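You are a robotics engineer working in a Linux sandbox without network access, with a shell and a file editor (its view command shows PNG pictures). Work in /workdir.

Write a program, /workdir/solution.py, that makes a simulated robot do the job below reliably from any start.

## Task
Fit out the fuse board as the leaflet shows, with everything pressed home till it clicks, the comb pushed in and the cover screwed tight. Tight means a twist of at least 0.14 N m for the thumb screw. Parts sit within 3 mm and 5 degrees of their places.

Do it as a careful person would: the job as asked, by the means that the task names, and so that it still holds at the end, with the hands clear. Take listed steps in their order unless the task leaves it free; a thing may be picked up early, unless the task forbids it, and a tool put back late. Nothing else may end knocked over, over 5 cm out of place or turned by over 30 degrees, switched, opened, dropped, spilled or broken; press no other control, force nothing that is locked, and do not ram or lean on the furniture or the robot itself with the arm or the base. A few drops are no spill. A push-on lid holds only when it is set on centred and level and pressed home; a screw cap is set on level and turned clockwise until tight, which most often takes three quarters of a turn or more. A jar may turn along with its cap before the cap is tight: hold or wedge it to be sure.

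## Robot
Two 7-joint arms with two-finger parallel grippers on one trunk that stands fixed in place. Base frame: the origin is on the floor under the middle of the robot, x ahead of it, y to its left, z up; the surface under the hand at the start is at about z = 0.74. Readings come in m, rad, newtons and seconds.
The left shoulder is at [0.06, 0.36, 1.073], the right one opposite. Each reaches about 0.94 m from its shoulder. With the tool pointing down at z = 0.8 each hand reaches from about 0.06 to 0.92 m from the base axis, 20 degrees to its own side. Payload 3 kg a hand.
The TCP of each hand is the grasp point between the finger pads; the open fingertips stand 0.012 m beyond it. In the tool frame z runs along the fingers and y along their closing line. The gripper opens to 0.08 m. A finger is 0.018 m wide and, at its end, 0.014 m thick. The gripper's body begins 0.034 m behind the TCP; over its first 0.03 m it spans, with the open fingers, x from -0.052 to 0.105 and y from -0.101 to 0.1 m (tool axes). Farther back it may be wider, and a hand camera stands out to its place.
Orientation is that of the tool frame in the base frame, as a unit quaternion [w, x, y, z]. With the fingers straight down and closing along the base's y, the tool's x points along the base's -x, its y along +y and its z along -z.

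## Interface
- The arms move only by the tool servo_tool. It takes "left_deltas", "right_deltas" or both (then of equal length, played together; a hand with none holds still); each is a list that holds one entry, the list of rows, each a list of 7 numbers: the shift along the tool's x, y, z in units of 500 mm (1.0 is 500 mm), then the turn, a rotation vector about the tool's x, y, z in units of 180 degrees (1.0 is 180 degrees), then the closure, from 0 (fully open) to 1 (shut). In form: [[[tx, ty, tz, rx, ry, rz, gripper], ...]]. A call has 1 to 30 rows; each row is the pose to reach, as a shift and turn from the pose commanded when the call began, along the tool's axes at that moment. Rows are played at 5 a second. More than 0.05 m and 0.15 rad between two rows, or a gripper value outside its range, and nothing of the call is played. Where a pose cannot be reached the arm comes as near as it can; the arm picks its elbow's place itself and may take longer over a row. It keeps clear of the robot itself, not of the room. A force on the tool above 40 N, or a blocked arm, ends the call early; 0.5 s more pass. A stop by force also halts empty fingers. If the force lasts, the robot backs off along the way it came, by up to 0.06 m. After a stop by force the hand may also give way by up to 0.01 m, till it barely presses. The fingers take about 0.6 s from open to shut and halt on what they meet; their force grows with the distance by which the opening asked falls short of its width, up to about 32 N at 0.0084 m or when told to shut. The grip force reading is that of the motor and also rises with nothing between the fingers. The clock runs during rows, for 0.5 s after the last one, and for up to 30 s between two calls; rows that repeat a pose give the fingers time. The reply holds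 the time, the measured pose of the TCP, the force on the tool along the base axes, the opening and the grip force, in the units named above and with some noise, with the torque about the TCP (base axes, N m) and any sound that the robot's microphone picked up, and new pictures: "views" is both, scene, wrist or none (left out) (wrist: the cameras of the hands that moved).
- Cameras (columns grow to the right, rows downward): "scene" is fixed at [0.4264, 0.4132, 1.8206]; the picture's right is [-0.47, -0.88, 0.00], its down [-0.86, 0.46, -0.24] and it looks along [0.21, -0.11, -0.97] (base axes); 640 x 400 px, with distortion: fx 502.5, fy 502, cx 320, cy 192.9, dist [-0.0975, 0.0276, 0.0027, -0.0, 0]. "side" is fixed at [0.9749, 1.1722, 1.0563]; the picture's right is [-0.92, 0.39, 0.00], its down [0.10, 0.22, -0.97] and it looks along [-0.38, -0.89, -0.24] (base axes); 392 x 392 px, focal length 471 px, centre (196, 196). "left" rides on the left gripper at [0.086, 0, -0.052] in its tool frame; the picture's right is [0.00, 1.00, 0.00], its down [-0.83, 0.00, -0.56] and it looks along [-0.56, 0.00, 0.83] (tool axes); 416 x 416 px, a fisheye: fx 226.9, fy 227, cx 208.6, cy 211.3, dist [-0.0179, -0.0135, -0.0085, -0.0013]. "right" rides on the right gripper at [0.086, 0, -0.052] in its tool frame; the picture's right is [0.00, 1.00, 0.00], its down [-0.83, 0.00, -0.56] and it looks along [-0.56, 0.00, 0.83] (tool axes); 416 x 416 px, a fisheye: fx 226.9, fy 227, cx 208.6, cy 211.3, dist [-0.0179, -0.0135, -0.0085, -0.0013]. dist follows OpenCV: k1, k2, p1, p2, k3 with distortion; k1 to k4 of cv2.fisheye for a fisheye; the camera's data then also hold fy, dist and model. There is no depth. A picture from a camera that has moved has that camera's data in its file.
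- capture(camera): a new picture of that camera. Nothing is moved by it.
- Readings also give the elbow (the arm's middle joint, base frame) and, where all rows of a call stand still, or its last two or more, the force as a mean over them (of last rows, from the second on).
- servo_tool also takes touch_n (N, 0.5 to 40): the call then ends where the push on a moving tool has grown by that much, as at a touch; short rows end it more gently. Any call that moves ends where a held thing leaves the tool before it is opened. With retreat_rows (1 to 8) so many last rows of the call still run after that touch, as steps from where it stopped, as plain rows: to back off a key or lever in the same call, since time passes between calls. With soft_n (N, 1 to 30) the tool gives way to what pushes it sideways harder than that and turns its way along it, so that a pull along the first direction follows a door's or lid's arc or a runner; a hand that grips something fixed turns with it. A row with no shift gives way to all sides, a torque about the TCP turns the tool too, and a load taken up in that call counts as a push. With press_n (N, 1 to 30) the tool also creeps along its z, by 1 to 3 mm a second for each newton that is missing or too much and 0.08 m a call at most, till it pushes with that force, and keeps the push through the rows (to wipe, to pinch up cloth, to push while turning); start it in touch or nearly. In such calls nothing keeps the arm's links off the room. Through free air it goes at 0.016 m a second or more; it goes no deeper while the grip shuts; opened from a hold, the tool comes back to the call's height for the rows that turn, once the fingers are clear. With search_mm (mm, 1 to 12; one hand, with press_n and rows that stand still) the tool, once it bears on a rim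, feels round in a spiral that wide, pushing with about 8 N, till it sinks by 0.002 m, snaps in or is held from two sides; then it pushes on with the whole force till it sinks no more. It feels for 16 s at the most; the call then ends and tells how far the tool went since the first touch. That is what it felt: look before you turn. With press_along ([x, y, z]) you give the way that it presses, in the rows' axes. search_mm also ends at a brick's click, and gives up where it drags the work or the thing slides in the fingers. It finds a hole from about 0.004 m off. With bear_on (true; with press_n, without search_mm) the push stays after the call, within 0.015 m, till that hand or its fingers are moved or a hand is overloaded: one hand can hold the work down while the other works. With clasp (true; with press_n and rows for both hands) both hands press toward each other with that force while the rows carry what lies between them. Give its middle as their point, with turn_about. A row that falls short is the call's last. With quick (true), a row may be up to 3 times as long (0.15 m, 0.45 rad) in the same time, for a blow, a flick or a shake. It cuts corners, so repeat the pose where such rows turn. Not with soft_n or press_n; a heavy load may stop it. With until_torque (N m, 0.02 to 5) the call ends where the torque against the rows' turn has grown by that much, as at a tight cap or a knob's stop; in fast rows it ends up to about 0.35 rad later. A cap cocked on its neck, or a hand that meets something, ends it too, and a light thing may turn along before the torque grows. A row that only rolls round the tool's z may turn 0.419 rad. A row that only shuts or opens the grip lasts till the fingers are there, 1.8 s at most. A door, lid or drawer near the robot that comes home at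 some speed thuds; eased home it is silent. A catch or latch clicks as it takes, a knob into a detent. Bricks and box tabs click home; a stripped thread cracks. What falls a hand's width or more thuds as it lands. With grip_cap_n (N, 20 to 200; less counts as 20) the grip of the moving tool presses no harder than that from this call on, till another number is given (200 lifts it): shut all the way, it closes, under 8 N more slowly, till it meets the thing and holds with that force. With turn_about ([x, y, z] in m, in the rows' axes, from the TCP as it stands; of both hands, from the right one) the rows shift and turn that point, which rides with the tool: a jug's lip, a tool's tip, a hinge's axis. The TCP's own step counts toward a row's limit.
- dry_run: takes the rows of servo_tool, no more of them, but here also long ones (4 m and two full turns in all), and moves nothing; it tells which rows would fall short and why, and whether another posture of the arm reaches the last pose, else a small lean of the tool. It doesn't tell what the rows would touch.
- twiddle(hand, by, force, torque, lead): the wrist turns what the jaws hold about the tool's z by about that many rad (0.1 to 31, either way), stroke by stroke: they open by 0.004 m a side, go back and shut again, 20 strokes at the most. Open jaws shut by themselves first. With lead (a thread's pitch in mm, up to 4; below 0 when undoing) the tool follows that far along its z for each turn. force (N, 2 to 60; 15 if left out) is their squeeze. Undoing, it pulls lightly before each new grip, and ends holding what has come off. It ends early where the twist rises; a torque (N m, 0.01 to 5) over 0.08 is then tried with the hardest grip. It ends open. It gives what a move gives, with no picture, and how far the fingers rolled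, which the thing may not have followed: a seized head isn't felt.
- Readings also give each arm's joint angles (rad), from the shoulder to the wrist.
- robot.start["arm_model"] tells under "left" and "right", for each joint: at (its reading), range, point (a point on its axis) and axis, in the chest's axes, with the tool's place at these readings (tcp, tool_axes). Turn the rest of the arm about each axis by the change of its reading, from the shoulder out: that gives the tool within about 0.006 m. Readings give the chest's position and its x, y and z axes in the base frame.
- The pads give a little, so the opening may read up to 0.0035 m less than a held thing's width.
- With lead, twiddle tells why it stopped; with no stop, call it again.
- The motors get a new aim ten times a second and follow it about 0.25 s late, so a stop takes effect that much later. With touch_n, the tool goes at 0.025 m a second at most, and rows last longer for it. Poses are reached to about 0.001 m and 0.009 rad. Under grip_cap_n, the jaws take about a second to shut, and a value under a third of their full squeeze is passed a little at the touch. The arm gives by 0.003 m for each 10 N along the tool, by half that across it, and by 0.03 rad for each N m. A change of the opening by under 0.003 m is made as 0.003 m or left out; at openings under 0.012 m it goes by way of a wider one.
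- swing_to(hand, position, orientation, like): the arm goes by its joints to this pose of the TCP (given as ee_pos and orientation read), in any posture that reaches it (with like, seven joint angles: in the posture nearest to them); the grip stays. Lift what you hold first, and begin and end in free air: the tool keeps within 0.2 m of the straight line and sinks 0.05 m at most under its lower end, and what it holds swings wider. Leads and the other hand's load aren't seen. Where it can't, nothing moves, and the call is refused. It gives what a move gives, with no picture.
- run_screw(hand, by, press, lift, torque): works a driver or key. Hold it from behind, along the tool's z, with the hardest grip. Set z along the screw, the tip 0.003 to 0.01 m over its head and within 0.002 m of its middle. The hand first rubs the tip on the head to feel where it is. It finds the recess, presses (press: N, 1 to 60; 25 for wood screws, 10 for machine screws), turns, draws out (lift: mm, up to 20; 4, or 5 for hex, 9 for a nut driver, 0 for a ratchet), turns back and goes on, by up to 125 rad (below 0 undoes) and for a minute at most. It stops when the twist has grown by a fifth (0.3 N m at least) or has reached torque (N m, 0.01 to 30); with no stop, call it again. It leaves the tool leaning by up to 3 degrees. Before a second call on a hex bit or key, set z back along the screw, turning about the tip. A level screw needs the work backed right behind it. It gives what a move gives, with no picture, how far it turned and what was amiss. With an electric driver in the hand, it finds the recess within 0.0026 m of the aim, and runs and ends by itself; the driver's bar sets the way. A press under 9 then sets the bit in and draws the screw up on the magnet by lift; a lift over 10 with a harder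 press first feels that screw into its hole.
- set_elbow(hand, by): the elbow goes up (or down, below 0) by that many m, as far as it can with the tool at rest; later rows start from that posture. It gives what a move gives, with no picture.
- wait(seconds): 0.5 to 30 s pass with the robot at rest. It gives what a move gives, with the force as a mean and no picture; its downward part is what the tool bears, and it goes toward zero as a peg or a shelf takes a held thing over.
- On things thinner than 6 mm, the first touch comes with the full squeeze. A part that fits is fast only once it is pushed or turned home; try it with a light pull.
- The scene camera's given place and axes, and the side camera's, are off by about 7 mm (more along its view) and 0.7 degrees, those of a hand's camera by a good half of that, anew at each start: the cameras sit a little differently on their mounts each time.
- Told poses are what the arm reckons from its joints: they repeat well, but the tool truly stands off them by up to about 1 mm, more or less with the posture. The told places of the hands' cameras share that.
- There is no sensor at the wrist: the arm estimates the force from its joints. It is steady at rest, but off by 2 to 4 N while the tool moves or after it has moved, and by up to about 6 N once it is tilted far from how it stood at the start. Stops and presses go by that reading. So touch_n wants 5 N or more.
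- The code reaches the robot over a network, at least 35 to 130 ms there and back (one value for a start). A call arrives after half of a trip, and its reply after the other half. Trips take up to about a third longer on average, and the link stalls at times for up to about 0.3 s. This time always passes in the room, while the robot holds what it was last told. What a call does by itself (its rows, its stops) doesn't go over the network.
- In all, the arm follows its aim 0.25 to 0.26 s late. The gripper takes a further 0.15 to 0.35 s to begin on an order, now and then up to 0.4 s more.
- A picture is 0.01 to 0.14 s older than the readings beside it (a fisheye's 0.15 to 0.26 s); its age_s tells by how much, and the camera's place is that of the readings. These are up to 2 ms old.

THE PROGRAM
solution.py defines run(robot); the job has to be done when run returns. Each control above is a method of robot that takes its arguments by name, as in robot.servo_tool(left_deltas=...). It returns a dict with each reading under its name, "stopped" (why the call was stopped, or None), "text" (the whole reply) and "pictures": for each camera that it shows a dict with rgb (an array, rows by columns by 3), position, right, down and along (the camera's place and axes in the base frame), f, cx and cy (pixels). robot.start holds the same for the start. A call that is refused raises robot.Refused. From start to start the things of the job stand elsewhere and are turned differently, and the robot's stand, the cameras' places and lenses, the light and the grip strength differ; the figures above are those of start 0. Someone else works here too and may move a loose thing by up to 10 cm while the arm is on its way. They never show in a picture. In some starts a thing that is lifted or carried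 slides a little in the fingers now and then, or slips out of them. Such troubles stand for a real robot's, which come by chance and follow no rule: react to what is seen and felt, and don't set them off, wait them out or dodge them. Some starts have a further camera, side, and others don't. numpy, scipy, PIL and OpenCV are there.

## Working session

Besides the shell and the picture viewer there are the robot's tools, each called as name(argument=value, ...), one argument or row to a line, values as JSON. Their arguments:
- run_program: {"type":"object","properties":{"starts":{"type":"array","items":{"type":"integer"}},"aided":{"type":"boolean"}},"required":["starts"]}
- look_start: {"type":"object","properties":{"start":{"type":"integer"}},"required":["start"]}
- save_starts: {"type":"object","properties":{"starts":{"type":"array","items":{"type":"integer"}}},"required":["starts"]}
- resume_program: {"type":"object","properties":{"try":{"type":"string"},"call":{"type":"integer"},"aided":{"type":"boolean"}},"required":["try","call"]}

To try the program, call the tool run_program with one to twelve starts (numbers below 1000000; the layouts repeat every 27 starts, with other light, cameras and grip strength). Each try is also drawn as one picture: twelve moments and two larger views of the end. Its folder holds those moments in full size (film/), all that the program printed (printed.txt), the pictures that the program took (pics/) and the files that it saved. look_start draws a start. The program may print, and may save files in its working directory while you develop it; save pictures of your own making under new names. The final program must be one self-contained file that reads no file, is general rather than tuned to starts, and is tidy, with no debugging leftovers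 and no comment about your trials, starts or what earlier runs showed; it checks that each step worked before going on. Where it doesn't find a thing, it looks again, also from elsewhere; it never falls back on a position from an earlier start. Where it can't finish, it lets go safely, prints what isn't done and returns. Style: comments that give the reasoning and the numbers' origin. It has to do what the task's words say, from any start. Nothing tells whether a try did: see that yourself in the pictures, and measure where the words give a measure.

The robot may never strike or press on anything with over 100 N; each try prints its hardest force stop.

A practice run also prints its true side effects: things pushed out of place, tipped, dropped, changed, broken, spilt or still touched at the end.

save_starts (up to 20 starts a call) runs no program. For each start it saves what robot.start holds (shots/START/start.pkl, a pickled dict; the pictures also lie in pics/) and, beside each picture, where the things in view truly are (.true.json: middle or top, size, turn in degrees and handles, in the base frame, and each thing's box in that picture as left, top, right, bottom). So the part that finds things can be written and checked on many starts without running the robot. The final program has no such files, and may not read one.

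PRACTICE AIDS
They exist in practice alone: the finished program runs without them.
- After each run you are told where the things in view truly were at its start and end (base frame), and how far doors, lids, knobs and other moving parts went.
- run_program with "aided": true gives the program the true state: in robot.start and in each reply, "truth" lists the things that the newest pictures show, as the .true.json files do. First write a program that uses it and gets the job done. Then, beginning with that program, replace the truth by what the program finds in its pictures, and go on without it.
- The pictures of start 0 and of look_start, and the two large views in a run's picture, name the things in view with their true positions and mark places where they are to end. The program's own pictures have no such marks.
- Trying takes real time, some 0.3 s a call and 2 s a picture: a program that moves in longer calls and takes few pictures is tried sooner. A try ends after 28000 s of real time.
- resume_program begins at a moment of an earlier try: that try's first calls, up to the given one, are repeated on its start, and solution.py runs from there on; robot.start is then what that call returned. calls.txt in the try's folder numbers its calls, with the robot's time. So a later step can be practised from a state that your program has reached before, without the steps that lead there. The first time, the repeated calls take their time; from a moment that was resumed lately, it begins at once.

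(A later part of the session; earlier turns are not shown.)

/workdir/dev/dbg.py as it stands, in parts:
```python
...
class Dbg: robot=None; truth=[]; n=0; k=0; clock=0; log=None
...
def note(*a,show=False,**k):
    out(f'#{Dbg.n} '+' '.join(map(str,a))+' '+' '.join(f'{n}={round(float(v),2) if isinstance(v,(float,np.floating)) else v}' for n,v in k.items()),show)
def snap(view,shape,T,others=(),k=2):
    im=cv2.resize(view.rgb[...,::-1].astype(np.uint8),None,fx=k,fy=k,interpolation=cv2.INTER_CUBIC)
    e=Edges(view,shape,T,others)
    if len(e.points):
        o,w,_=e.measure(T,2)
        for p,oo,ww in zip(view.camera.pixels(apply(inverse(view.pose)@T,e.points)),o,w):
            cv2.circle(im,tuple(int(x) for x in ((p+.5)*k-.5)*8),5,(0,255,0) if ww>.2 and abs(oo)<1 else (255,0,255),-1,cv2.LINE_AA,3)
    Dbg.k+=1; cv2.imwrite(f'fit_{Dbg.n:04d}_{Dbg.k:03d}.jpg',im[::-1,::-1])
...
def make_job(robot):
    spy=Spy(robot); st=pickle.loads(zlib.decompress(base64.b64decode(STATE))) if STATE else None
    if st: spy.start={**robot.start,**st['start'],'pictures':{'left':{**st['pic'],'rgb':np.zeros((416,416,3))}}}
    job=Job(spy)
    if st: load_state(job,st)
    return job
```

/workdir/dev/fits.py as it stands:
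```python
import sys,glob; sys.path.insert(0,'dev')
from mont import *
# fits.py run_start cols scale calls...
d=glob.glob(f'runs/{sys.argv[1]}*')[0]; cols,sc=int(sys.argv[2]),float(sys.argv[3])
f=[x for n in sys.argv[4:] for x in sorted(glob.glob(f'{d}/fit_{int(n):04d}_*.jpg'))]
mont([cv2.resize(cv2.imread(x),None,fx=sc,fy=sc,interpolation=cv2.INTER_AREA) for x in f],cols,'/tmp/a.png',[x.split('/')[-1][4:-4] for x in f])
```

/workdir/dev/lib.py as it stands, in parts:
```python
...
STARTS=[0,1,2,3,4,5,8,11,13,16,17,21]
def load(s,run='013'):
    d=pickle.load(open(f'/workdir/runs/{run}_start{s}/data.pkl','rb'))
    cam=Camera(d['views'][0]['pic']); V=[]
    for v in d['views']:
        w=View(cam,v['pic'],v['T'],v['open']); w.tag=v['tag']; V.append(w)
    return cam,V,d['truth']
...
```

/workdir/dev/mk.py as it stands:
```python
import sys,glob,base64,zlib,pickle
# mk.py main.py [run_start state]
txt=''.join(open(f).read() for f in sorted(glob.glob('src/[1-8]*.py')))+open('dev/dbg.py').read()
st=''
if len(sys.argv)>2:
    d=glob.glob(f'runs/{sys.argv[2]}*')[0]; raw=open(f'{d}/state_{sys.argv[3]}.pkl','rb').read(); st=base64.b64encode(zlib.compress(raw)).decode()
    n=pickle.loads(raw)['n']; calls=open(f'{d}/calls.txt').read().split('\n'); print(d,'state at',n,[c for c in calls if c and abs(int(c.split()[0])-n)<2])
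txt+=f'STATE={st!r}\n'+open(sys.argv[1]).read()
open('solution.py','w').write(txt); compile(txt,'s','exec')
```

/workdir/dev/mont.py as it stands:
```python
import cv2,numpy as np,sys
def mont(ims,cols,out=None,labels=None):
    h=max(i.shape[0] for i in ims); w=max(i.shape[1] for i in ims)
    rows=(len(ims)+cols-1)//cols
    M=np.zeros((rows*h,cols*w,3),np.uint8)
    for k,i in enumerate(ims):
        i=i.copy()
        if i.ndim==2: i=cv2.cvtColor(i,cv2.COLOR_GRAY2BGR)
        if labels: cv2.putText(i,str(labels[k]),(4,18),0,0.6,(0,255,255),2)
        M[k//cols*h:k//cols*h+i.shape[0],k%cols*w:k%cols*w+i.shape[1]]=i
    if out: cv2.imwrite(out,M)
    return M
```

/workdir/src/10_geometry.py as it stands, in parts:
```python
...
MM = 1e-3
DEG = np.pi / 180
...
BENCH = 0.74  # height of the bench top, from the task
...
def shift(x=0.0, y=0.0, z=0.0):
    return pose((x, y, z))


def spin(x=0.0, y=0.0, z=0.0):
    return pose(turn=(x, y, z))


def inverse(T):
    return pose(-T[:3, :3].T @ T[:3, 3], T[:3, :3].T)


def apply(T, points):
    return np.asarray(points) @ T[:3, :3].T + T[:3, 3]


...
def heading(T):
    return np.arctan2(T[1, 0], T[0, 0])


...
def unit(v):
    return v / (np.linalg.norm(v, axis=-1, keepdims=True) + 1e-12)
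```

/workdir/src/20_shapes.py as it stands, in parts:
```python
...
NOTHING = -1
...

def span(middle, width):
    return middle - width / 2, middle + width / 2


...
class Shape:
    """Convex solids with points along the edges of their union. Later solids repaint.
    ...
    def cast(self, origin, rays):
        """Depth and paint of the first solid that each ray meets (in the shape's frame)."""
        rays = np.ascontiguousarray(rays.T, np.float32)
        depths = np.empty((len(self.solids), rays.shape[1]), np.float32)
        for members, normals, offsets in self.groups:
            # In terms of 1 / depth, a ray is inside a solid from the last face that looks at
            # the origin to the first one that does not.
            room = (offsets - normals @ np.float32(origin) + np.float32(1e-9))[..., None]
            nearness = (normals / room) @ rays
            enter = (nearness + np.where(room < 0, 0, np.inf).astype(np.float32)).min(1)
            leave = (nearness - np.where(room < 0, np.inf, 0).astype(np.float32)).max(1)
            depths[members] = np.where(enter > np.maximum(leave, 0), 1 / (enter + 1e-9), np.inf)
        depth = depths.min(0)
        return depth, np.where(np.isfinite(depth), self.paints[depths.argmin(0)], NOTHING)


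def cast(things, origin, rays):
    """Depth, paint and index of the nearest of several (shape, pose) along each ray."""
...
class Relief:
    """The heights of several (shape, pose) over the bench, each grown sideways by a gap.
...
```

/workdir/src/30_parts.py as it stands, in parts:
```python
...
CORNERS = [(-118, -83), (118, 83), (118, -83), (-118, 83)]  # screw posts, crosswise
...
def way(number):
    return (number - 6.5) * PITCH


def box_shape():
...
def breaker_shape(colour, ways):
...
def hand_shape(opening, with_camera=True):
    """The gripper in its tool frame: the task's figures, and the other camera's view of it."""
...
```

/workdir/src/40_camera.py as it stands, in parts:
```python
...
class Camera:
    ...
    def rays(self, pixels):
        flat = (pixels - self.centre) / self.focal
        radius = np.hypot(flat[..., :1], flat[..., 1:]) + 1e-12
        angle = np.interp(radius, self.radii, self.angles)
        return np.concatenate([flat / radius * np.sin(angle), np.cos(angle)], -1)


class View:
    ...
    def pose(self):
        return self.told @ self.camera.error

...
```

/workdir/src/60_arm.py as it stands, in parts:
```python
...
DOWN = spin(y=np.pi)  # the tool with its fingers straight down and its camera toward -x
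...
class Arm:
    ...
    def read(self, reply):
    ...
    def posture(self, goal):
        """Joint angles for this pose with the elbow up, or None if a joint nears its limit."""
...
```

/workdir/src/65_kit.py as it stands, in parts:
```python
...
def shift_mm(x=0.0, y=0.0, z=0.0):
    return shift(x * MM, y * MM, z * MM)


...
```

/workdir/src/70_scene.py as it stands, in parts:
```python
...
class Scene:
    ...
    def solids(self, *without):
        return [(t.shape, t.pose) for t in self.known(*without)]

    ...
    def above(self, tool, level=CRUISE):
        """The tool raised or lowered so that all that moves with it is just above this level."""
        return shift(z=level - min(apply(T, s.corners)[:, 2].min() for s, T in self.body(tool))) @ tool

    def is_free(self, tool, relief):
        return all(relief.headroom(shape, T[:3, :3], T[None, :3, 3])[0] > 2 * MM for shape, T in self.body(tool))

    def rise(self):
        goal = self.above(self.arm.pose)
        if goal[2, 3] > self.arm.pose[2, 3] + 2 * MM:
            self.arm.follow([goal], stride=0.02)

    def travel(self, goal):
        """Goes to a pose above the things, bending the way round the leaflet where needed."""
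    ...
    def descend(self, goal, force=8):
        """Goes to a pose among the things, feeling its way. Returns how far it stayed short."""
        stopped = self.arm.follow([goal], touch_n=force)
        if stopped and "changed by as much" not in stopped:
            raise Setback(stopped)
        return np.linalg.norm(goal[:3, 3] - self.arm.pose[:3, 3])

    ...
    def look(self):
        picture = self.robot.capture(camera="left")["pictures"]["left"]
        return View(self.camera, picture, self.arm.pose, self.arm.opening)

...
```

View /workdir/runs/020_start2/film.png

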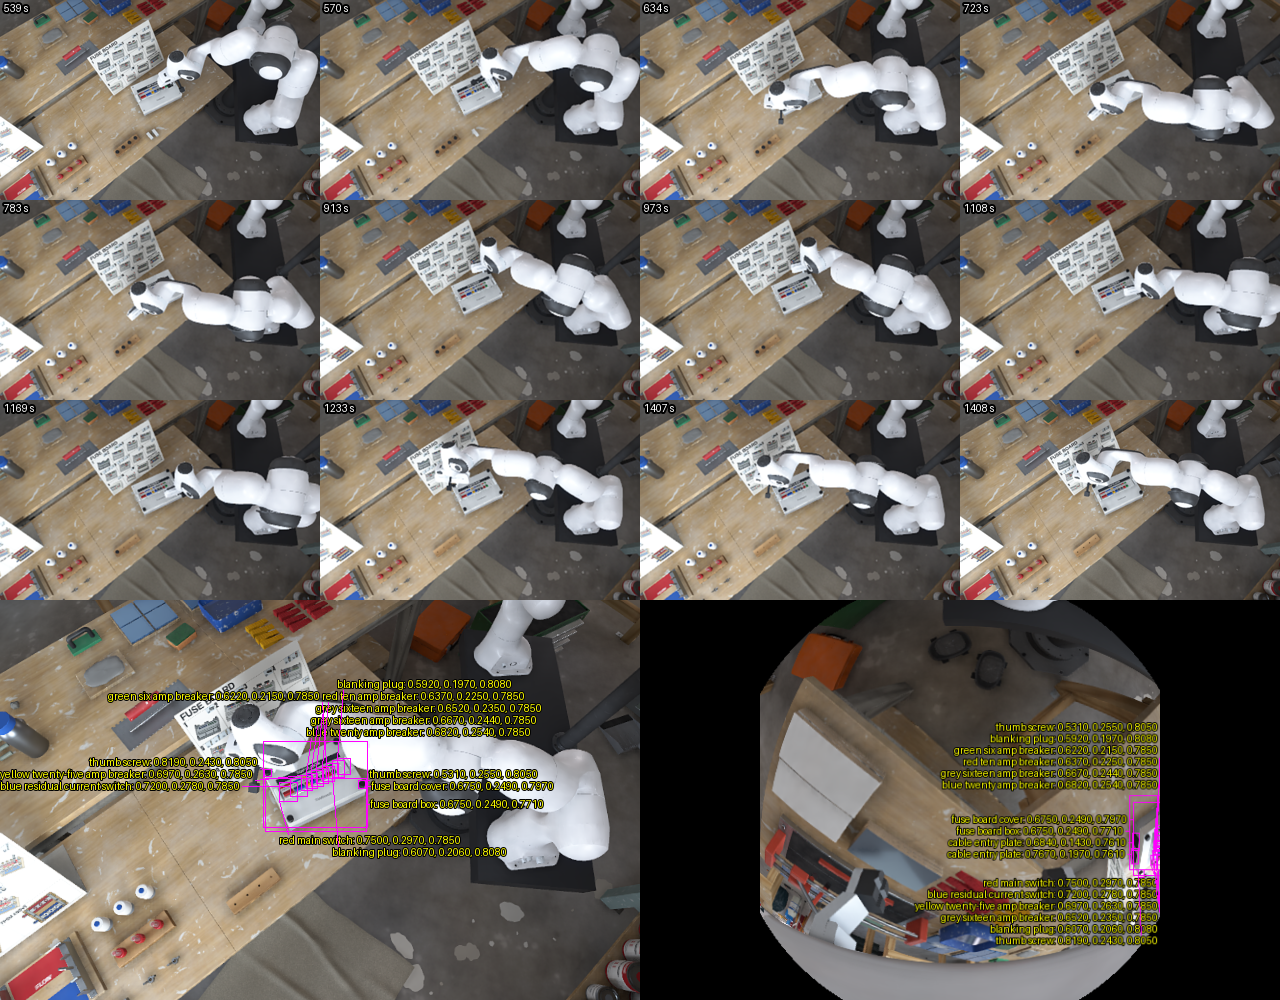

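```bash
cd /workdir && python dev/fits.py 020 3 0.6 366 381 388 397 449 488; python - <<'E'
import json,glob
d=json.load(open('shots/2/pics/000_scene.true.json'))
for t in (d if isinstance(d,list) else d.get('things',d)):
    if 'screw' in t['name'] or 'plug' in t['name']: print(t)
E
cat dev/t7.py; ls /tmp/*.pkl 2>/dev/null; cat dev/t5.py
```

```text
{'name': 'blanking plug', 'centre': [0.659, 0.499, 0.748], 'size': [0.017, 0.052, 0.017], 'yaw': -135.0, 'tilt': 0, 'foot_top_z': [0.74, 0.757], 'box': [304, 257, 318, 274]}
exec(open('dev/lib.py').read())
class R: start=pickle.load(open('shots/0/start.pkl','rb'))
for s in [int(a) for a in sys.argv[1:]]:
    sc=Scene(R); e,g,Ts=pickle.load(open(f'/tmp/found{s}.pkl','rb'))
    sc.box.pose,sc.leaflet.pose,cv,sc.rack.pose=Ts[:4]; P=sc.parts
    idx={4:4,5:5,6:6,7:7,8:10,9:11,10:8,11:9,0:12,1:13,12:14,2:15,3:16,14:17,15:18}
    for k,i in idx.items(): P[k].pose=Ts[i]
    P[13].pose=cv
    for p,x in zip(P[16:],RACK_HOLES): p.pose=sc.rack.pose@shift(x*MM,0,5.2*MM)
    o=f'start {s}: '
    for p in P:
        t0=time.time(); E=[(c,p.seat@e@tw,i,tw) for i,(c,e) in enumerate(p.entries) for tw in p.twins]
        r=plan(sc,p,[(c,p.on.pose@T) for c,T,_,_ in E]); dt=time.time()-t0; tw=np.eye(4)
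        if r:
            h=r; bl=[h.blocker] if h.blocker else []; k=int(np.argmin([abs(p.on.pose@e[1]-plan.target).sum() for e in E])); tw=E[k][3]; lean=round(np.arccos(min(1,-h.grasp[2,2]))/DEG)
            if bl or dt>3 or E[k][2] or lean or len(sys.argv)==2: o+=f"[{p.name[:5]}{p.name[-2:]} e{E[k][2]} {(h.grasp[:3,3]*1e3).round().astype(int)} l{lean} w{round(h.width*1e3)} B{len(bl)} {dt:.0f}s] "
        else: o+=f'[{p.name} NONE {dt:.0f}s] '
        p.pose=p.on.pose@p.seat@tw; p.home=True; p.loose=False
    print(o,flush=True)
/tmp/col.pkl
/tmp/found0.pkl
/tmp/found1.pkl
/tmp/found11.pkl
/tmp/found13.pkl
/tmp/found16.pkl
/tmp/found17.pkl
/tmp/found2.pkl
/tmp/found21.pkl
/tmp/found3.pkl
/tmp/found4.pkl
/tmp/found5.pkl
/tmp/found8.pkl
exec(open('dev/lib.py').read())
import cProfile,pstats
F=pickle.load(open('dev/fits.pkl','rb'))
def full_rack():
    return Shape([block(span(0,164),span(0,44),(0,20.6),'block')]+[disc(x,0,9.8,(25.2,36.4),'black') for x in (-63,-21,21,63)],mark='black')
LIST=[('red main',breaker_shape('red',2)),('blue resid',breaker_shape('blue',2))]+[(c+' '+n,breaker_shape(c,1)) for c,n in (('yellow','twenty'),('blue','twenty'),('red','ten'),('green','six'),('grey','sixt'),('grey','sixt'))]+[('blue neut',bar_shape('blue')),('green earth',bar_shape('green')),('comb',comb_shape()),('cable',plate_shape()),('cable',plate_shape()),('blank',plug_shape()),('blank',plug_shape()),]; LIST.insert(0,('rack',full_rack()))
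BX=box_shape();CV=cover_shape();LF=leaflet_shape()
def one(s):
    cam,V,tr=load(s); t0=time.time(); H=[v for v in V if v.tag=='high']; BV=[v for v in V if v.tag=='box']
    balance(cam,H); o=f'{s}:'
    def err(n,T):
        c=[apart(T,X)[0] for m,X in F[s][1] if n in m]
        return round(min(c)*1e3,1) if c else None
    S=Search(H); S.set_region((.2,-.3),(1.2,.9,BENCH+.07),10*MM); every=lambda p:p[...,0]>0
    m,B=S.find(BX,FACES[:1],every); o+=f' box {m:.2f} {err("box",B)} t{time.time()-t0:.0f}'
    B=calibrate(cam,BX,B,BV); o+=f' -> {err("box",B)}'
    S=Search(H+BV,[(BX,B)]); S.set_region((.2,-.3),(1.2,.9,BENCH+.27),12*MM)
    bench=Bench(S,B); every=lambda p:bench.margin(p)>0; cv2.imwrite(f'/tmp/b{s}.png',cv2.resize(np.dstack([np.clip(bench.margin(bench.points)*2000+100,0,255),np.clip(bench.room*3000,0,255),(bench.margin(bench.points)>0)*100]).reshape(120,120,3).astype(np.uint8)[::-1,::-1],None,fx=3,fy=3))
    for n,sh in (('leaflet',LF),('cover',CV)):
        m,T=S.find(sh,FACES[:1],every); o+=f' | {n} {m:.2f} {err(n,T)} t{time.time()-t0:.0f}'; S.explain(sh,T)
    S.set_region(B[:2,3]-.5,(*(B[:2,3]+.5),BENCH+.085),4*MM); o+=f' t{time.time()-t0:.0f}\n   '
    for n,sh in LIST:
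        m,T=S.find(sh,FACES[:1],every); o+=f' | {n} {m:.2f} {err(n,T)}'; S.explain(sh,T)
    print(o,f't{time.time()-t0:.0f}',flush=True)
    mont([draw(H[i],S.known) for i in (2,4,7,1)],2,f'/tmp/s{s}.png')
    pickle.dump((cam.error,cam.gain,[T for _,T in S.known]),open(f'/tmp/found{s}.pkl','wb'))
if sys.argv[1]=='p':
    cProfile.run('one(0)','/tmp/prof'); pstats.Stats('/tmp/prof').sort_stats('cumtime').print_stats(28)
else:
    for s in [int(a) for a in sys.argv[1:]]: one(s)
```

View /tmp/a.png

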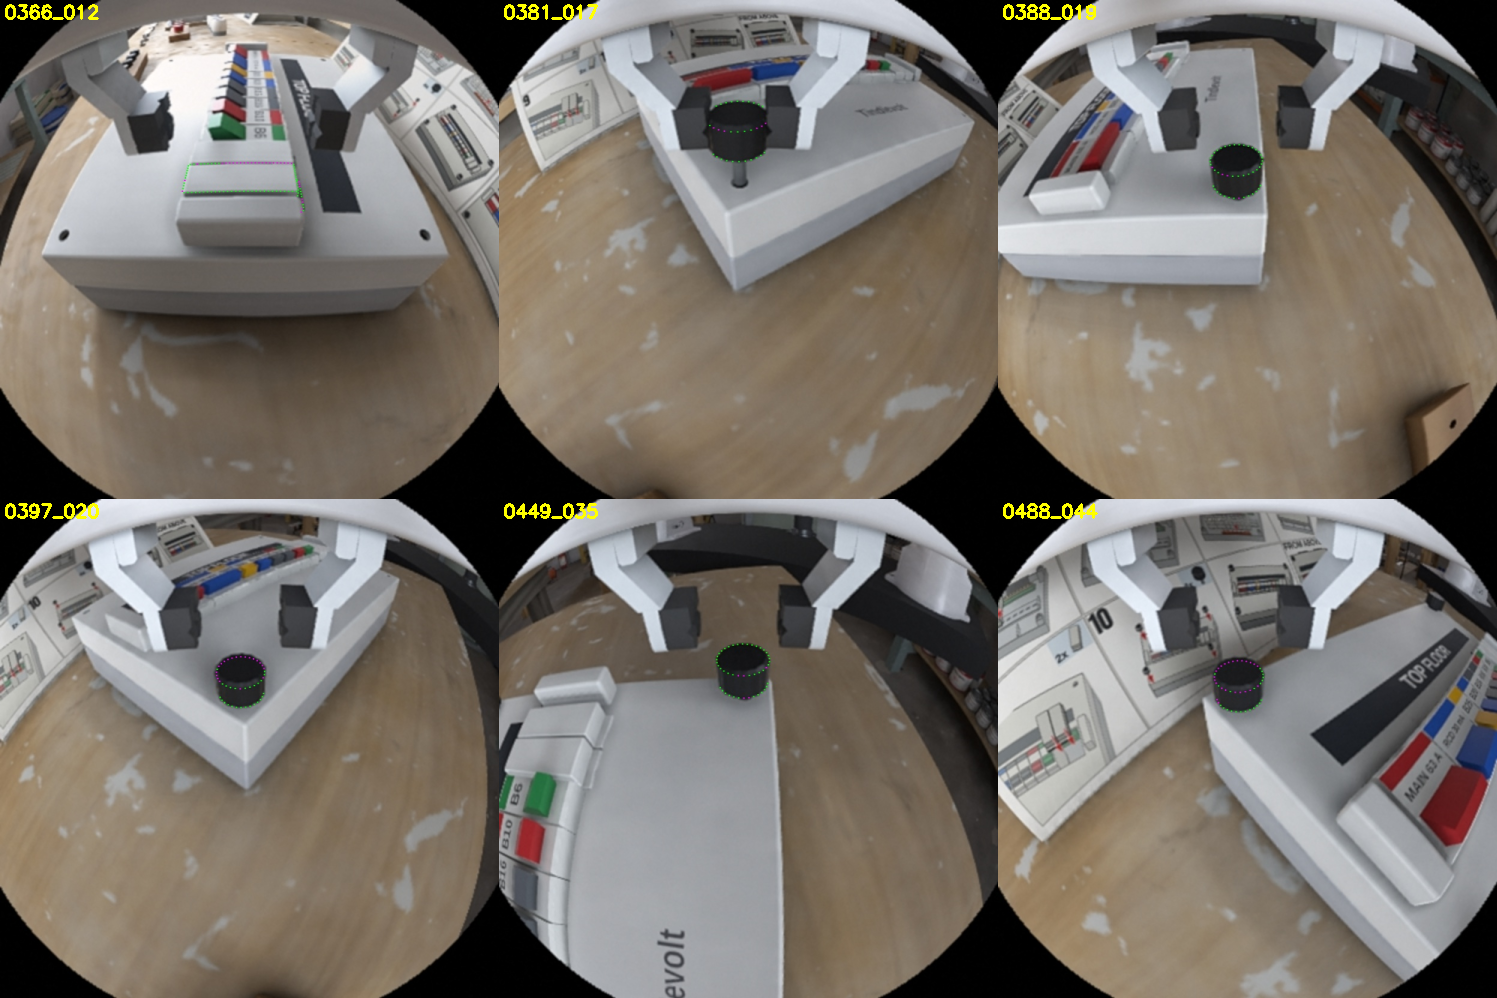

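```bash
cd /workdir && grep -h -o '"name": "thumb screw"[^}]*' -r shots/*/pics/*.true.json | head -3; python - <<'E'
import json,glob
n=0
for f in sorted(glob.glob('shots/*/pics/*.true.json')):
    d=json.load(open(f))
    for t in (d if isinstance(d,list) else d.get('things',d)):
        if 'screw' in t['name'] and n<3: print(f,t); n+=1
E
python - <<'E'
import cv2,numpy as np,glob
ims=[]
for n in ('0376','0378','0437','0467'):
    f=glob.glob(f'/workdir/runs/020_start2/fit_{n}_*')[0]; im=cv2.imread(f)[120:400,290:550]; ims.append(cv2.resize(im,None,fx=1.5,fy=1.5,interpolation=cv2.INTER_CUBIC))
cv2.imwrite('/tmp/a.png',np.hstack(ims))
E
```

```text
(no output)
```

View /tmp/a.png

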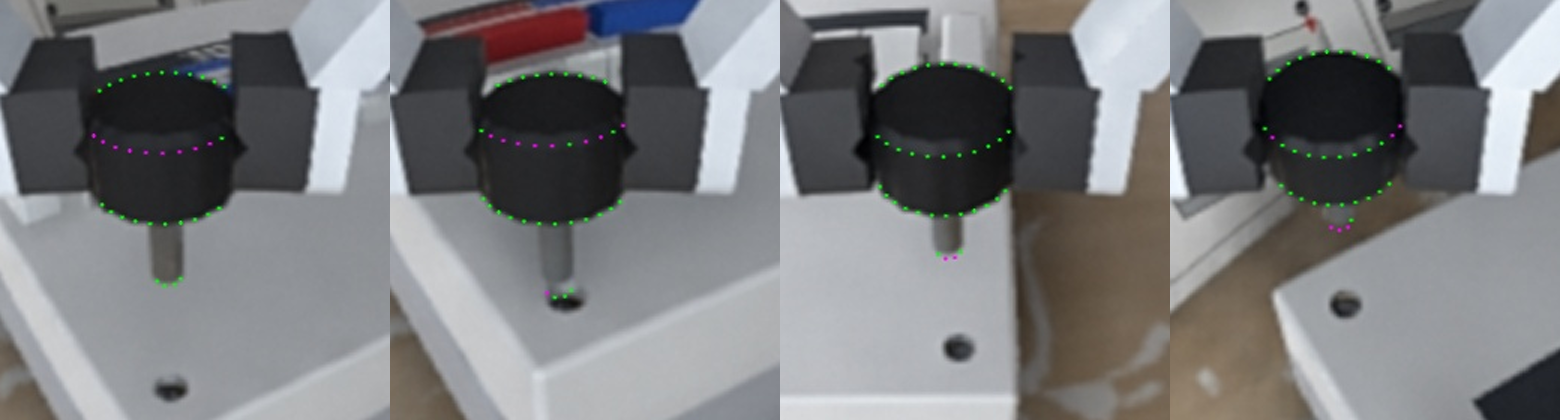

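```bash
cd /workdir && cat > dev/m4.py <<'E'
def run(robot):
    job=make_job(robot); box=job.box; arm=job.arm
    try:
        for x,y,t in ((118,-83,90),(118,-83,150)):
            tool=box.pose@shift_mm(x,y,70)@spin(z=t*DEG)@shift_mm(x=15,z=40)@DOWN@spin(y=-25*DEG)
            note('free',job.is_free(tool,Relief(job.solids(),2*MM)),arm.posture(tool) is not None,show=True)
            job.travel(job.above(tool)); job.descend(tool); v=job.look()
            s=job.parts[18]; snap(v,s.shape,s.on.pose@s.seat@shift_mm(z=4.9),job.solids(s),3); job.rise()
        print([t for t in Dbg.truth if 'screw' in t['name']])
    except Exception: print(traceback.format_exc()[-700:])
E
python dev/mk.py dev/m4.py 020 19; tail -3 runs/020_start2/calls.txt
```

```text
runs/020_start2 state at 488 []
484 1406.8 s capture
485 1408.0 s servo_tool
486 1408.1 s capture
```

resume_program(
  try="020_start2",
  call=485,
  aided=true,
)

```text
start 2: the program ran to its end; ended at 1421 s after 7 calls; force stops 0; side effects: none; picture: runs/021_start2/film.png
truly, at the start (base frame, m): fuse board box middle [0.702, 0.245, 0.771], turned -147.0 degrees; comb busbar middle [0.552, 0.341, 0.748], turned -115.0 degrees; cable entry plate middle [0.599, 0.477, 0.753], turned -134.0 degrees; cable entry plate middle [0.661, 0.425, 0.753], turned -134.0 degrees; fuse board cover middle [0.927, 0.495, 0.763], turned -134.0 degrees; red main switch middle [0.567, -0.027, 0.778], turned -141.0 degrees; blue residual current switch middle [0.611, 0.059, 0.778], turned -159.0 degrees; yellow twenty-five amp breaker middle [0.399, 0.071, 0.778], turned -136.0 degrees; blue twenty amp breaker middle [0.51, 0.177, 0.778], turned -145.0 degrees; grey sixteen amp breaker middle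 [0.361, 0.016, 0.778], turned -136.0 degrees; grey sixteen amp breaker middle [0.486, 0.123, 0.778], turned -129.0 degrees; red ten amp breaker middle [0.435, 0.09, 0.778], turned -140.0 degrees; green six amp breaker middle [0.46, -0.074, 0.778], turned -160.0 degrees; blue neutral bar middle [0.427, 0.248, 0.752], turned -143.0 degrees; green earth bar middle [0.309, 0.172, 0.752], turned -142.0 degrees; blanking plug middle [0.659, 0.499, 0.748], turned -135.0 degrees
truly, at the end (base frame, m): fuse board box middle [0.675, 0.249, 0.771], turned -147.0 degrees; cable entry plate middle [0.684, 0.143, 0.761], turned -147.0 degrees; cable entry plate middle [0.767, 0.197, 0.761], turned -147.0 degrees; fuse board cover middle [0.675, 0.249, 0.797], turned -147.0 degrees; red main switch middle [0.75, 0.297, 0.785], turned -147.0 degrees; blue residual current switch middle [0.72, 0.278, 0.785], turned -147.0 degrees; yellow twenty-five amp breaker middle [0.697, 0.263, 0.785], turned -147.0 degrees; blue twenty amp breaker middle [0.682, 0.254, 0.785], turned -147.0 degrees; grey sixteen amp breaker middle [0.667, 0.244, 0.785], turned -147.0 degrees; grey sixteen amp breaker middle [0.652, 0.235, 0.785], turned -147.0 degrees; red ten amp breaker middle [0.637, 0.225, 0.785], turned -147.0 degrees; green six amp breaker middle [0.622, 0.215, 0.785], turned -147.0 degrees; blanking plug middle [0.592, 0.197, 0.808], turned 33.0 degrees; blanking plug middle [0.607, 0.206, 0.808], turned 33.0 degrees; thumb screw middle [0.819, 0.243, 0.805], turned -98.0 degrees; thumb screw middle [0.531, 0.255, 0.805], turned -31.0 degrees
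#488 free True True 
#491 free True True 
[{'name': 'thumb screw', 'centre': [0.819, 0.243, 0.805], 'size': [0.02, 0.02, 0.031], 'yaw': -98.0, 'tilt': 0, 'foot_top_z': [0.79, 0.821]}, {'name': 'thumb screw', 'centre': [0.531, 0.255, 0.805], 'size': [0.02, 0.02, 0.031], 'yaw': -31.0, 'tilt': 0, 'foot_top_z': [0.79, 0.821]}]
```

```bash
cd /workdir && python - <<'E'
import cv2,numpy as np,glob
ims=[cv2.imread(f)[150:750,330:930] for f in sorted(glob.glob('/workdir/runs/021_start2/fit_*'))]
cv2.imwrite('/tmp/a.png',np.hstack(ims))
E
```

```text
(no output)
```

View /tmp/a.png

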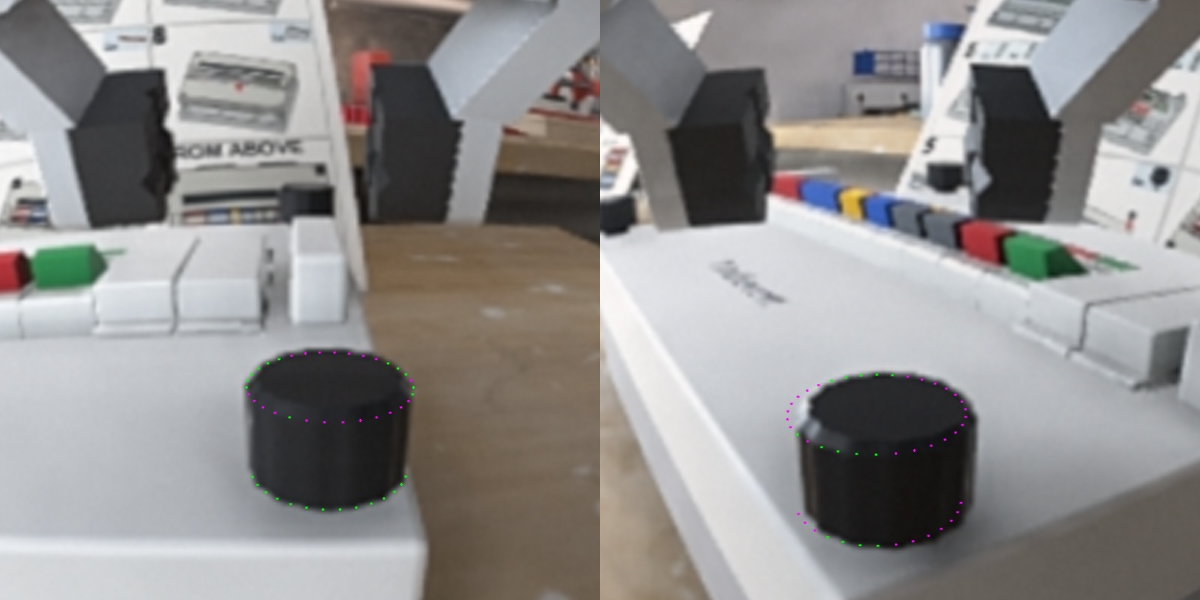

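```bash
cd /workdir && cat > dev/t10.py <<'E'
exec(open('dev/lib.py').read())
np.set_printoptions(precision=0,suppress=True)
for s in STARTS:
    class R: start=pickle.load(open(f'shots/{s}/start.pkl','rb'))
    sc=Scene(R); e,g,Ts=pickle.load(open(f'/tmp/found{s}.pkl','rb'))
    B,L=Ts[:2]; rel=Relief([(sc.leaflet.shape,L)],0.5*MM); o=f'{s}: leaflet in box {(inverse(B)@L)[:2,3]*1e3} {heading(inverse(B)@L)/DEG:.0f} box {B[:2,3]*1e3} {heading(B)/DEG:.0f}'
    for c in CORNERS:
        p=apply(B,np.array([*c,0])*MM); tools=[shift(*p[:2],BENCH+.084)@spin(z=k*15*DEG)@DOWN for k in range(24)]
        rooms=[]
        for T in tools:
            hs=hand_shape(30); P=apply(inverse(L)@T,hs.corners); n=np.array([0,-np.cos(28*DEG),np.sin(28*DEG)]); rooms.append((P@n).min())
        j=[sc.arm.posture(T) for T in tools]; j=[q[3] for q in j if q is not None]
        o+=f' | r{np.linalg.norm(p[:2]-sc.arm.points[0,:2])*1e3:.0f} e{max(j) if j else 0:.2f} c{min(rooms)*1e3:.0f}'
    print(o)
print(sc.arm.limits.round(2).tolist())
E
OMP_NUM_THREADS=1 python dev/t10.py
```

```text
0: leaflet in box [-18. 136.] 7 box [682. 244.] -140 | r660 e1.77 c143 | r637 e1.87 c22 | r495 e2.41 c168 | r773 e1.08 c-3
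1: leaflet in box [-20. 133.] -2 box [697. 219.] -133 | r657 e1.78 c154 | r679 e1.68 c1 | r524 e2.31 c147 | r786 e0.95 c8
2: leaflet in box [-31. 143.] 12 box [702. 245.] -147 | r695 e1.60 c141 | r639 e1.86 c39 | r510 e2.36 c183 | r795 e0.83 c-3
3: leaflet in box [ 84. 119.] 1 box [728. 248.] -135 | r694 e1.60 c137 | r692 e1.61 c-7 | r543 e2.24 c140 | r815 e0.00 c-10
4: leaflet in box [-17. 129.] 2 box [707. 226.] -137 | r677 e1.69 c146 | r676 e1.69 c6 | r527 e2.30 c153 | r798 e0.77 c-1
5: leaflet in box [ -9. 151.] -1 box [694. 240.] -134 | r656 e1.79 c170 | r666 e1.74 c19 | r514 e2.35 c166 | r781 e1.00 c24
8: leaflet in box [ 79. 130.] -1 box [684. 270.] -135 | r650 e1.82 c151 | r644 e1.84 c3 | r496 e2.41 c149 | r769 e1.12 c4
11: leaflet in box [ 19. 161.] -2 box [700. 267.] -133 | r661 e1.76 c181 | r665 e1.75 c26 | r515 e2.34 c173 | r784 e0.97 c35
13: leaflet in box [ 10. 149.] -4 box [674. 250.] -133 | r635 e1.88 c173 | r645 e1.84 c13 | r493 e2.42 c159 | r759 e1.19 c27
16: leaflet in box [ 26. 157.] 3 box [689. 265.] -136 | r657 e1.78 c167 | r648 e1.82 c30 | r501 e2.39 c177 | r775 e1.06 c21
17: leaflet in box [ -0. 140.] -11 box [707. 241.] -124 | r644 e1.84 c174 | r702 e1.56 c-10 | r541 e2.25 c134 | r785 e0.96 c30
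21: leaflet in box [-15. 117.] 2 box [715. 217.] -137 | r684 e1.66 c135 | r687 e1.64 c-6 | r537 e2.26 c140 | r807 e0.00 c-12
[[-2.86, -1.73, -2.86, 0.1, -2.86, -0.58, -3.65], [2.86, 1.73, 2.86, 3.04, 2.86, 3.12, 2.08]]
```

```bash
cd /workdir && cat > dev/t11.py <<'E'
import json,glob,numpy as np
for s in range(27):
    T={}
    for f in glob.glob(f'shots/{s}/pics/*.true.json'):
        d=json.load(open(f))
        for t in (d if isinstance(d,list) else d.get('things',d)): T[(t['name'],tuple(t['centre']))]=t
    b=[t for t in T.values() if 'box' in t['name']]
    if not b: continue
    b=b[0]; R=lambda a:np.array([[np.cos(np.radians(a)),-np.sin(np.radians(a))],[np.sin(np.radians(a)),np.cos(np.radians(a))]])
    o=[]
    for t in T.values():
        if t is b: continue
        c=np.array([[i,j] for i in np.linspace(-.5,.5,9) for j in np.linspace(-.5,.5,9)])*t['size'][:2]@R(t['yaw']).T+t['centre'][:2]
        p=(c-b['centre'][:2])@R(b['yaw'])*1e3; k=(abs(p[:,0])<135)&(p[:,1]<0)
        if k.any(): o.append((round(-p[k,1].max()-95),t['name'][:12]))
    print(s,sorted(o)[:3],end=' | ' if s%2==0 else '\n')
E
python dev/t11.py
```

```text
0 [(45, 'comb busbar'), (84, 'cable entry '), (107, 'blanking plu')] | 1 [(27, 'blanking plu'), (41, 'comb busbar'), (100, 'cable entry ')]
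2 [(26, 'comb busbar'), (66, 'cable entry '), (114, 'blanking plu')] | 3 [(33, 'comb busbar'), (77, 'cable entry '), (102, 'blanking plu')]
4 [(25, 'cable entry '), (36, 'cable entry '), (89, 'comb busbar')] | 5 [(33, 'comb busbar'), (80, 'cable entry '), (130, 'blue neutral')]
6 [(52, 'comb busbar'), (53, 'blanking plu'), (54, 'cable entry ')] | 7 [(33, 'cable entry '), (35, 'comb busbar'), (64, 'blanking plu')]
8 [(15, 'cable entry '), (32, 'comb busbar'), (64, 'cable entry ')] | 9 [(40, 'cable entry '), (61, 'comb busbar'), (76, 'blanking plu')]
10 [(24, 'comb busbar'), (30, 'cable entry '), (69, 'blanking plu')] | 11 [(54, 'comb busbar'), (56, 'cable entry '), (114, 'blue neutral')]
12 [(27, 'comb busbar'), (53, 'blanking plu'), (55, 'cable entry ')] | 13 [(38, 'comb busbar'), (79, 'cable entry '), (102, 'cable entry ')]
14 [(28, 'cable entry '), (31, 'blanking plu'), (56, 'comb busbar')] | 15 [(22, 'comb busbar'), (65, 'blanking plu'), (97, 'cable entry ')]
16 [(19, 'cable entry '), (60, 'comb busbar'), (92, 'cable entry ')] | 17 [(49, 'cable entry '), (66, 'comb busbar'), (117, 'cable entry ')]
18 [(29, 'comb busbar'), (76, 'cable entry '), (100, 'cable entry ')] | 19 [(29, 'cable entry '), (67, 'comb busbar'), (76, 'cable entry ')]
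20 [(26, 'comb busbar'), (42, 'blanking plu'), (97, 'cable entry ')] | 21 [(38, 'cable entry '), (55, 'comb busbar'), (89, 'blanking plu')]
22 [(33, 'blanking plu'), (38, 'comb busbar'), (46, 'cable entry ')] | 23 [(28, 'cable entry '), (39, 'comb busbar'), (61, 'cable entry ')]
24 [(27, 'comb busbar'), (44, 'cable entry '), (118, 'cable entry ')] | 25 [(38, 'comb busbar'), (43, 'cable entry '), (87, 'cable entry ')]
26 [(46, 'cable entry '), (57, 'comb busbar'), (83, 'cable entry ')] | 
```

```bash
cd /workdir && cp -r src /tmp/src_old && python - <<'E'
def sub(p,a,b,n=1):
    s=open(p).read(); assert s.count(a)>=1,(p,a); open(p,'w').write(s.replace(a,b) if n==0 else s.replace(a,b,n))
# shapes: chunked cast, moved solids
p='src/20_shapes.py'
sub(p,'''        rays = np.ascontiguousarray(rays.T, np.float32)
        depths = np.empty((len(self.solids), rays.shape[1]), np.float32)
        for members, normals, offsets in self.groups:
            # In terms of 1 / depth, a ray is inside a solid from the last face that looks at
            # the origin to the first one that does not.
            room = (offsets - normals @ np.float32(origin) + np.float32(1e-9))[..., None]
            nearness = (normals / room) @ rays
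            enter = (nearness + np.where(room < 0, 0, np.inf).astype(np.float32)).min(1)
            leave = (nearness - np.where(room < 0, np.inf, 0).astype(np.float32)).max(1)
            depths[members] = np.where(enter > np.maximum(leave, 0), 1 / (enter + 1e-9), np.inf)
        depth = depths.min(0)
        return depth, np.where(np.isfinite(depth), self.paints[depths.argmin(0)], NOTHING)
''','''        rays = np.ascontiguousarray(rays.T, np.float32)
        nearness, paints = np.zeros(rays.shape[1], np.float32), np.full(rays.shape[1], NOTHING)
        for normals, offsets, _, _, paint in self.solids:
            # In terms of 1 / depth, a ray is inside a solid from the last face that looks at
            # the origin to the first one that does not.
            room = offsets - normals @ origin + 1e-9
            slopes = np.float32(normals / room[:, None]) @ rays
            enter, leave = slopes[room < 0].min(0, initial=1e4), slopes[room > 0].max(0, initial=0)
            wins = np.flatnonzero(enter > np.maximum(leave, nearness))
            nearness[wins], paints[wins] = enter[wins], paint
        return np.where(nearness > 0, 1 / (nearness + 1e-9), np.inf), paints
''')
sub(p,'''def span(middle, width):''','''def shifted(solid, step):
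    normals, offsets, starts, ends, paint = solid
    return normals, offsets + normals @ step, starts + step, ends + step, paint


def span(middle, width):''')
E
cat > /tmp/tc.py <<'E'
import sys,glob,time
for _f in sorted(glob.glob(sys.argv[1]+'/[1-3]*.py')): exec(open(_f).read())
def shifted(solid, step):
    normals, offsets, starts, ends, paint = solid
    return normals, offsets + normals @ step, starts + step, ends + step, paint
b=box_shape(); S=b.solids+[shifted(s,np.array([way(k),0,5.8])*MM) for k in range(1,11) for s in breaker_shape('red',1).solids]
t=time.time(); A=Shape(S,4); print('build',len(S),len(A.points),time.time()-t)
rng=np.random.default_rng(0)
for sh in (b,A,breaker_shape('red',1)):
    for n in (300,3000,43000):
        r=unit(rng.normal(size=(n,3))*.5+(0,0,-1)); t=time.time(); d,p=sh.cast(np.array([.01,.02,.2]),r); print(len(sh.solids),n,round((time.time()-t)*1e3,1),np.isfinite(d).mean().round(3),p.sum(),end=' | ')
    print()
E
export OMP_NUM_THREADS=1 OPENBLAS_NUM_THREADS=1; python /tmp/tc.py /tmp/src_old; python /tmp/tc.py src
```

```text
build 145 4531 0.14350366592407227
45 300 0.3 0.56 280 | 45 3000 1.4 0.562 2785 | 45 43000 63.3 0.578 42382 | 
145 300 0.8 0.593 475 | 145 3000 5.6 0.575 3611 | 145 43000 251.8 0.578 51678 | 
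10 300 1.0 0.03 -268 | 10 3000 0.5 0.046 -2446 | 10 43000 5.3 0.046 -34656 | 
build 145 4531 0.10982131958007812
45 300 0.9 0.56 280 | 45 3000 1.2 0.562 2785 | 45 43000 7.5 0.578 42382 | 
145 300 2.5 0.593 475 | 145 3000 3.3 0.575 3611 | 145 43000 21.3 0.578 51678 | 
10 300 0.2 0.03 -268 | 10 3000 0.3 0.046 -2446 | 10 43000 1.7 0.046 -34656 | 
```

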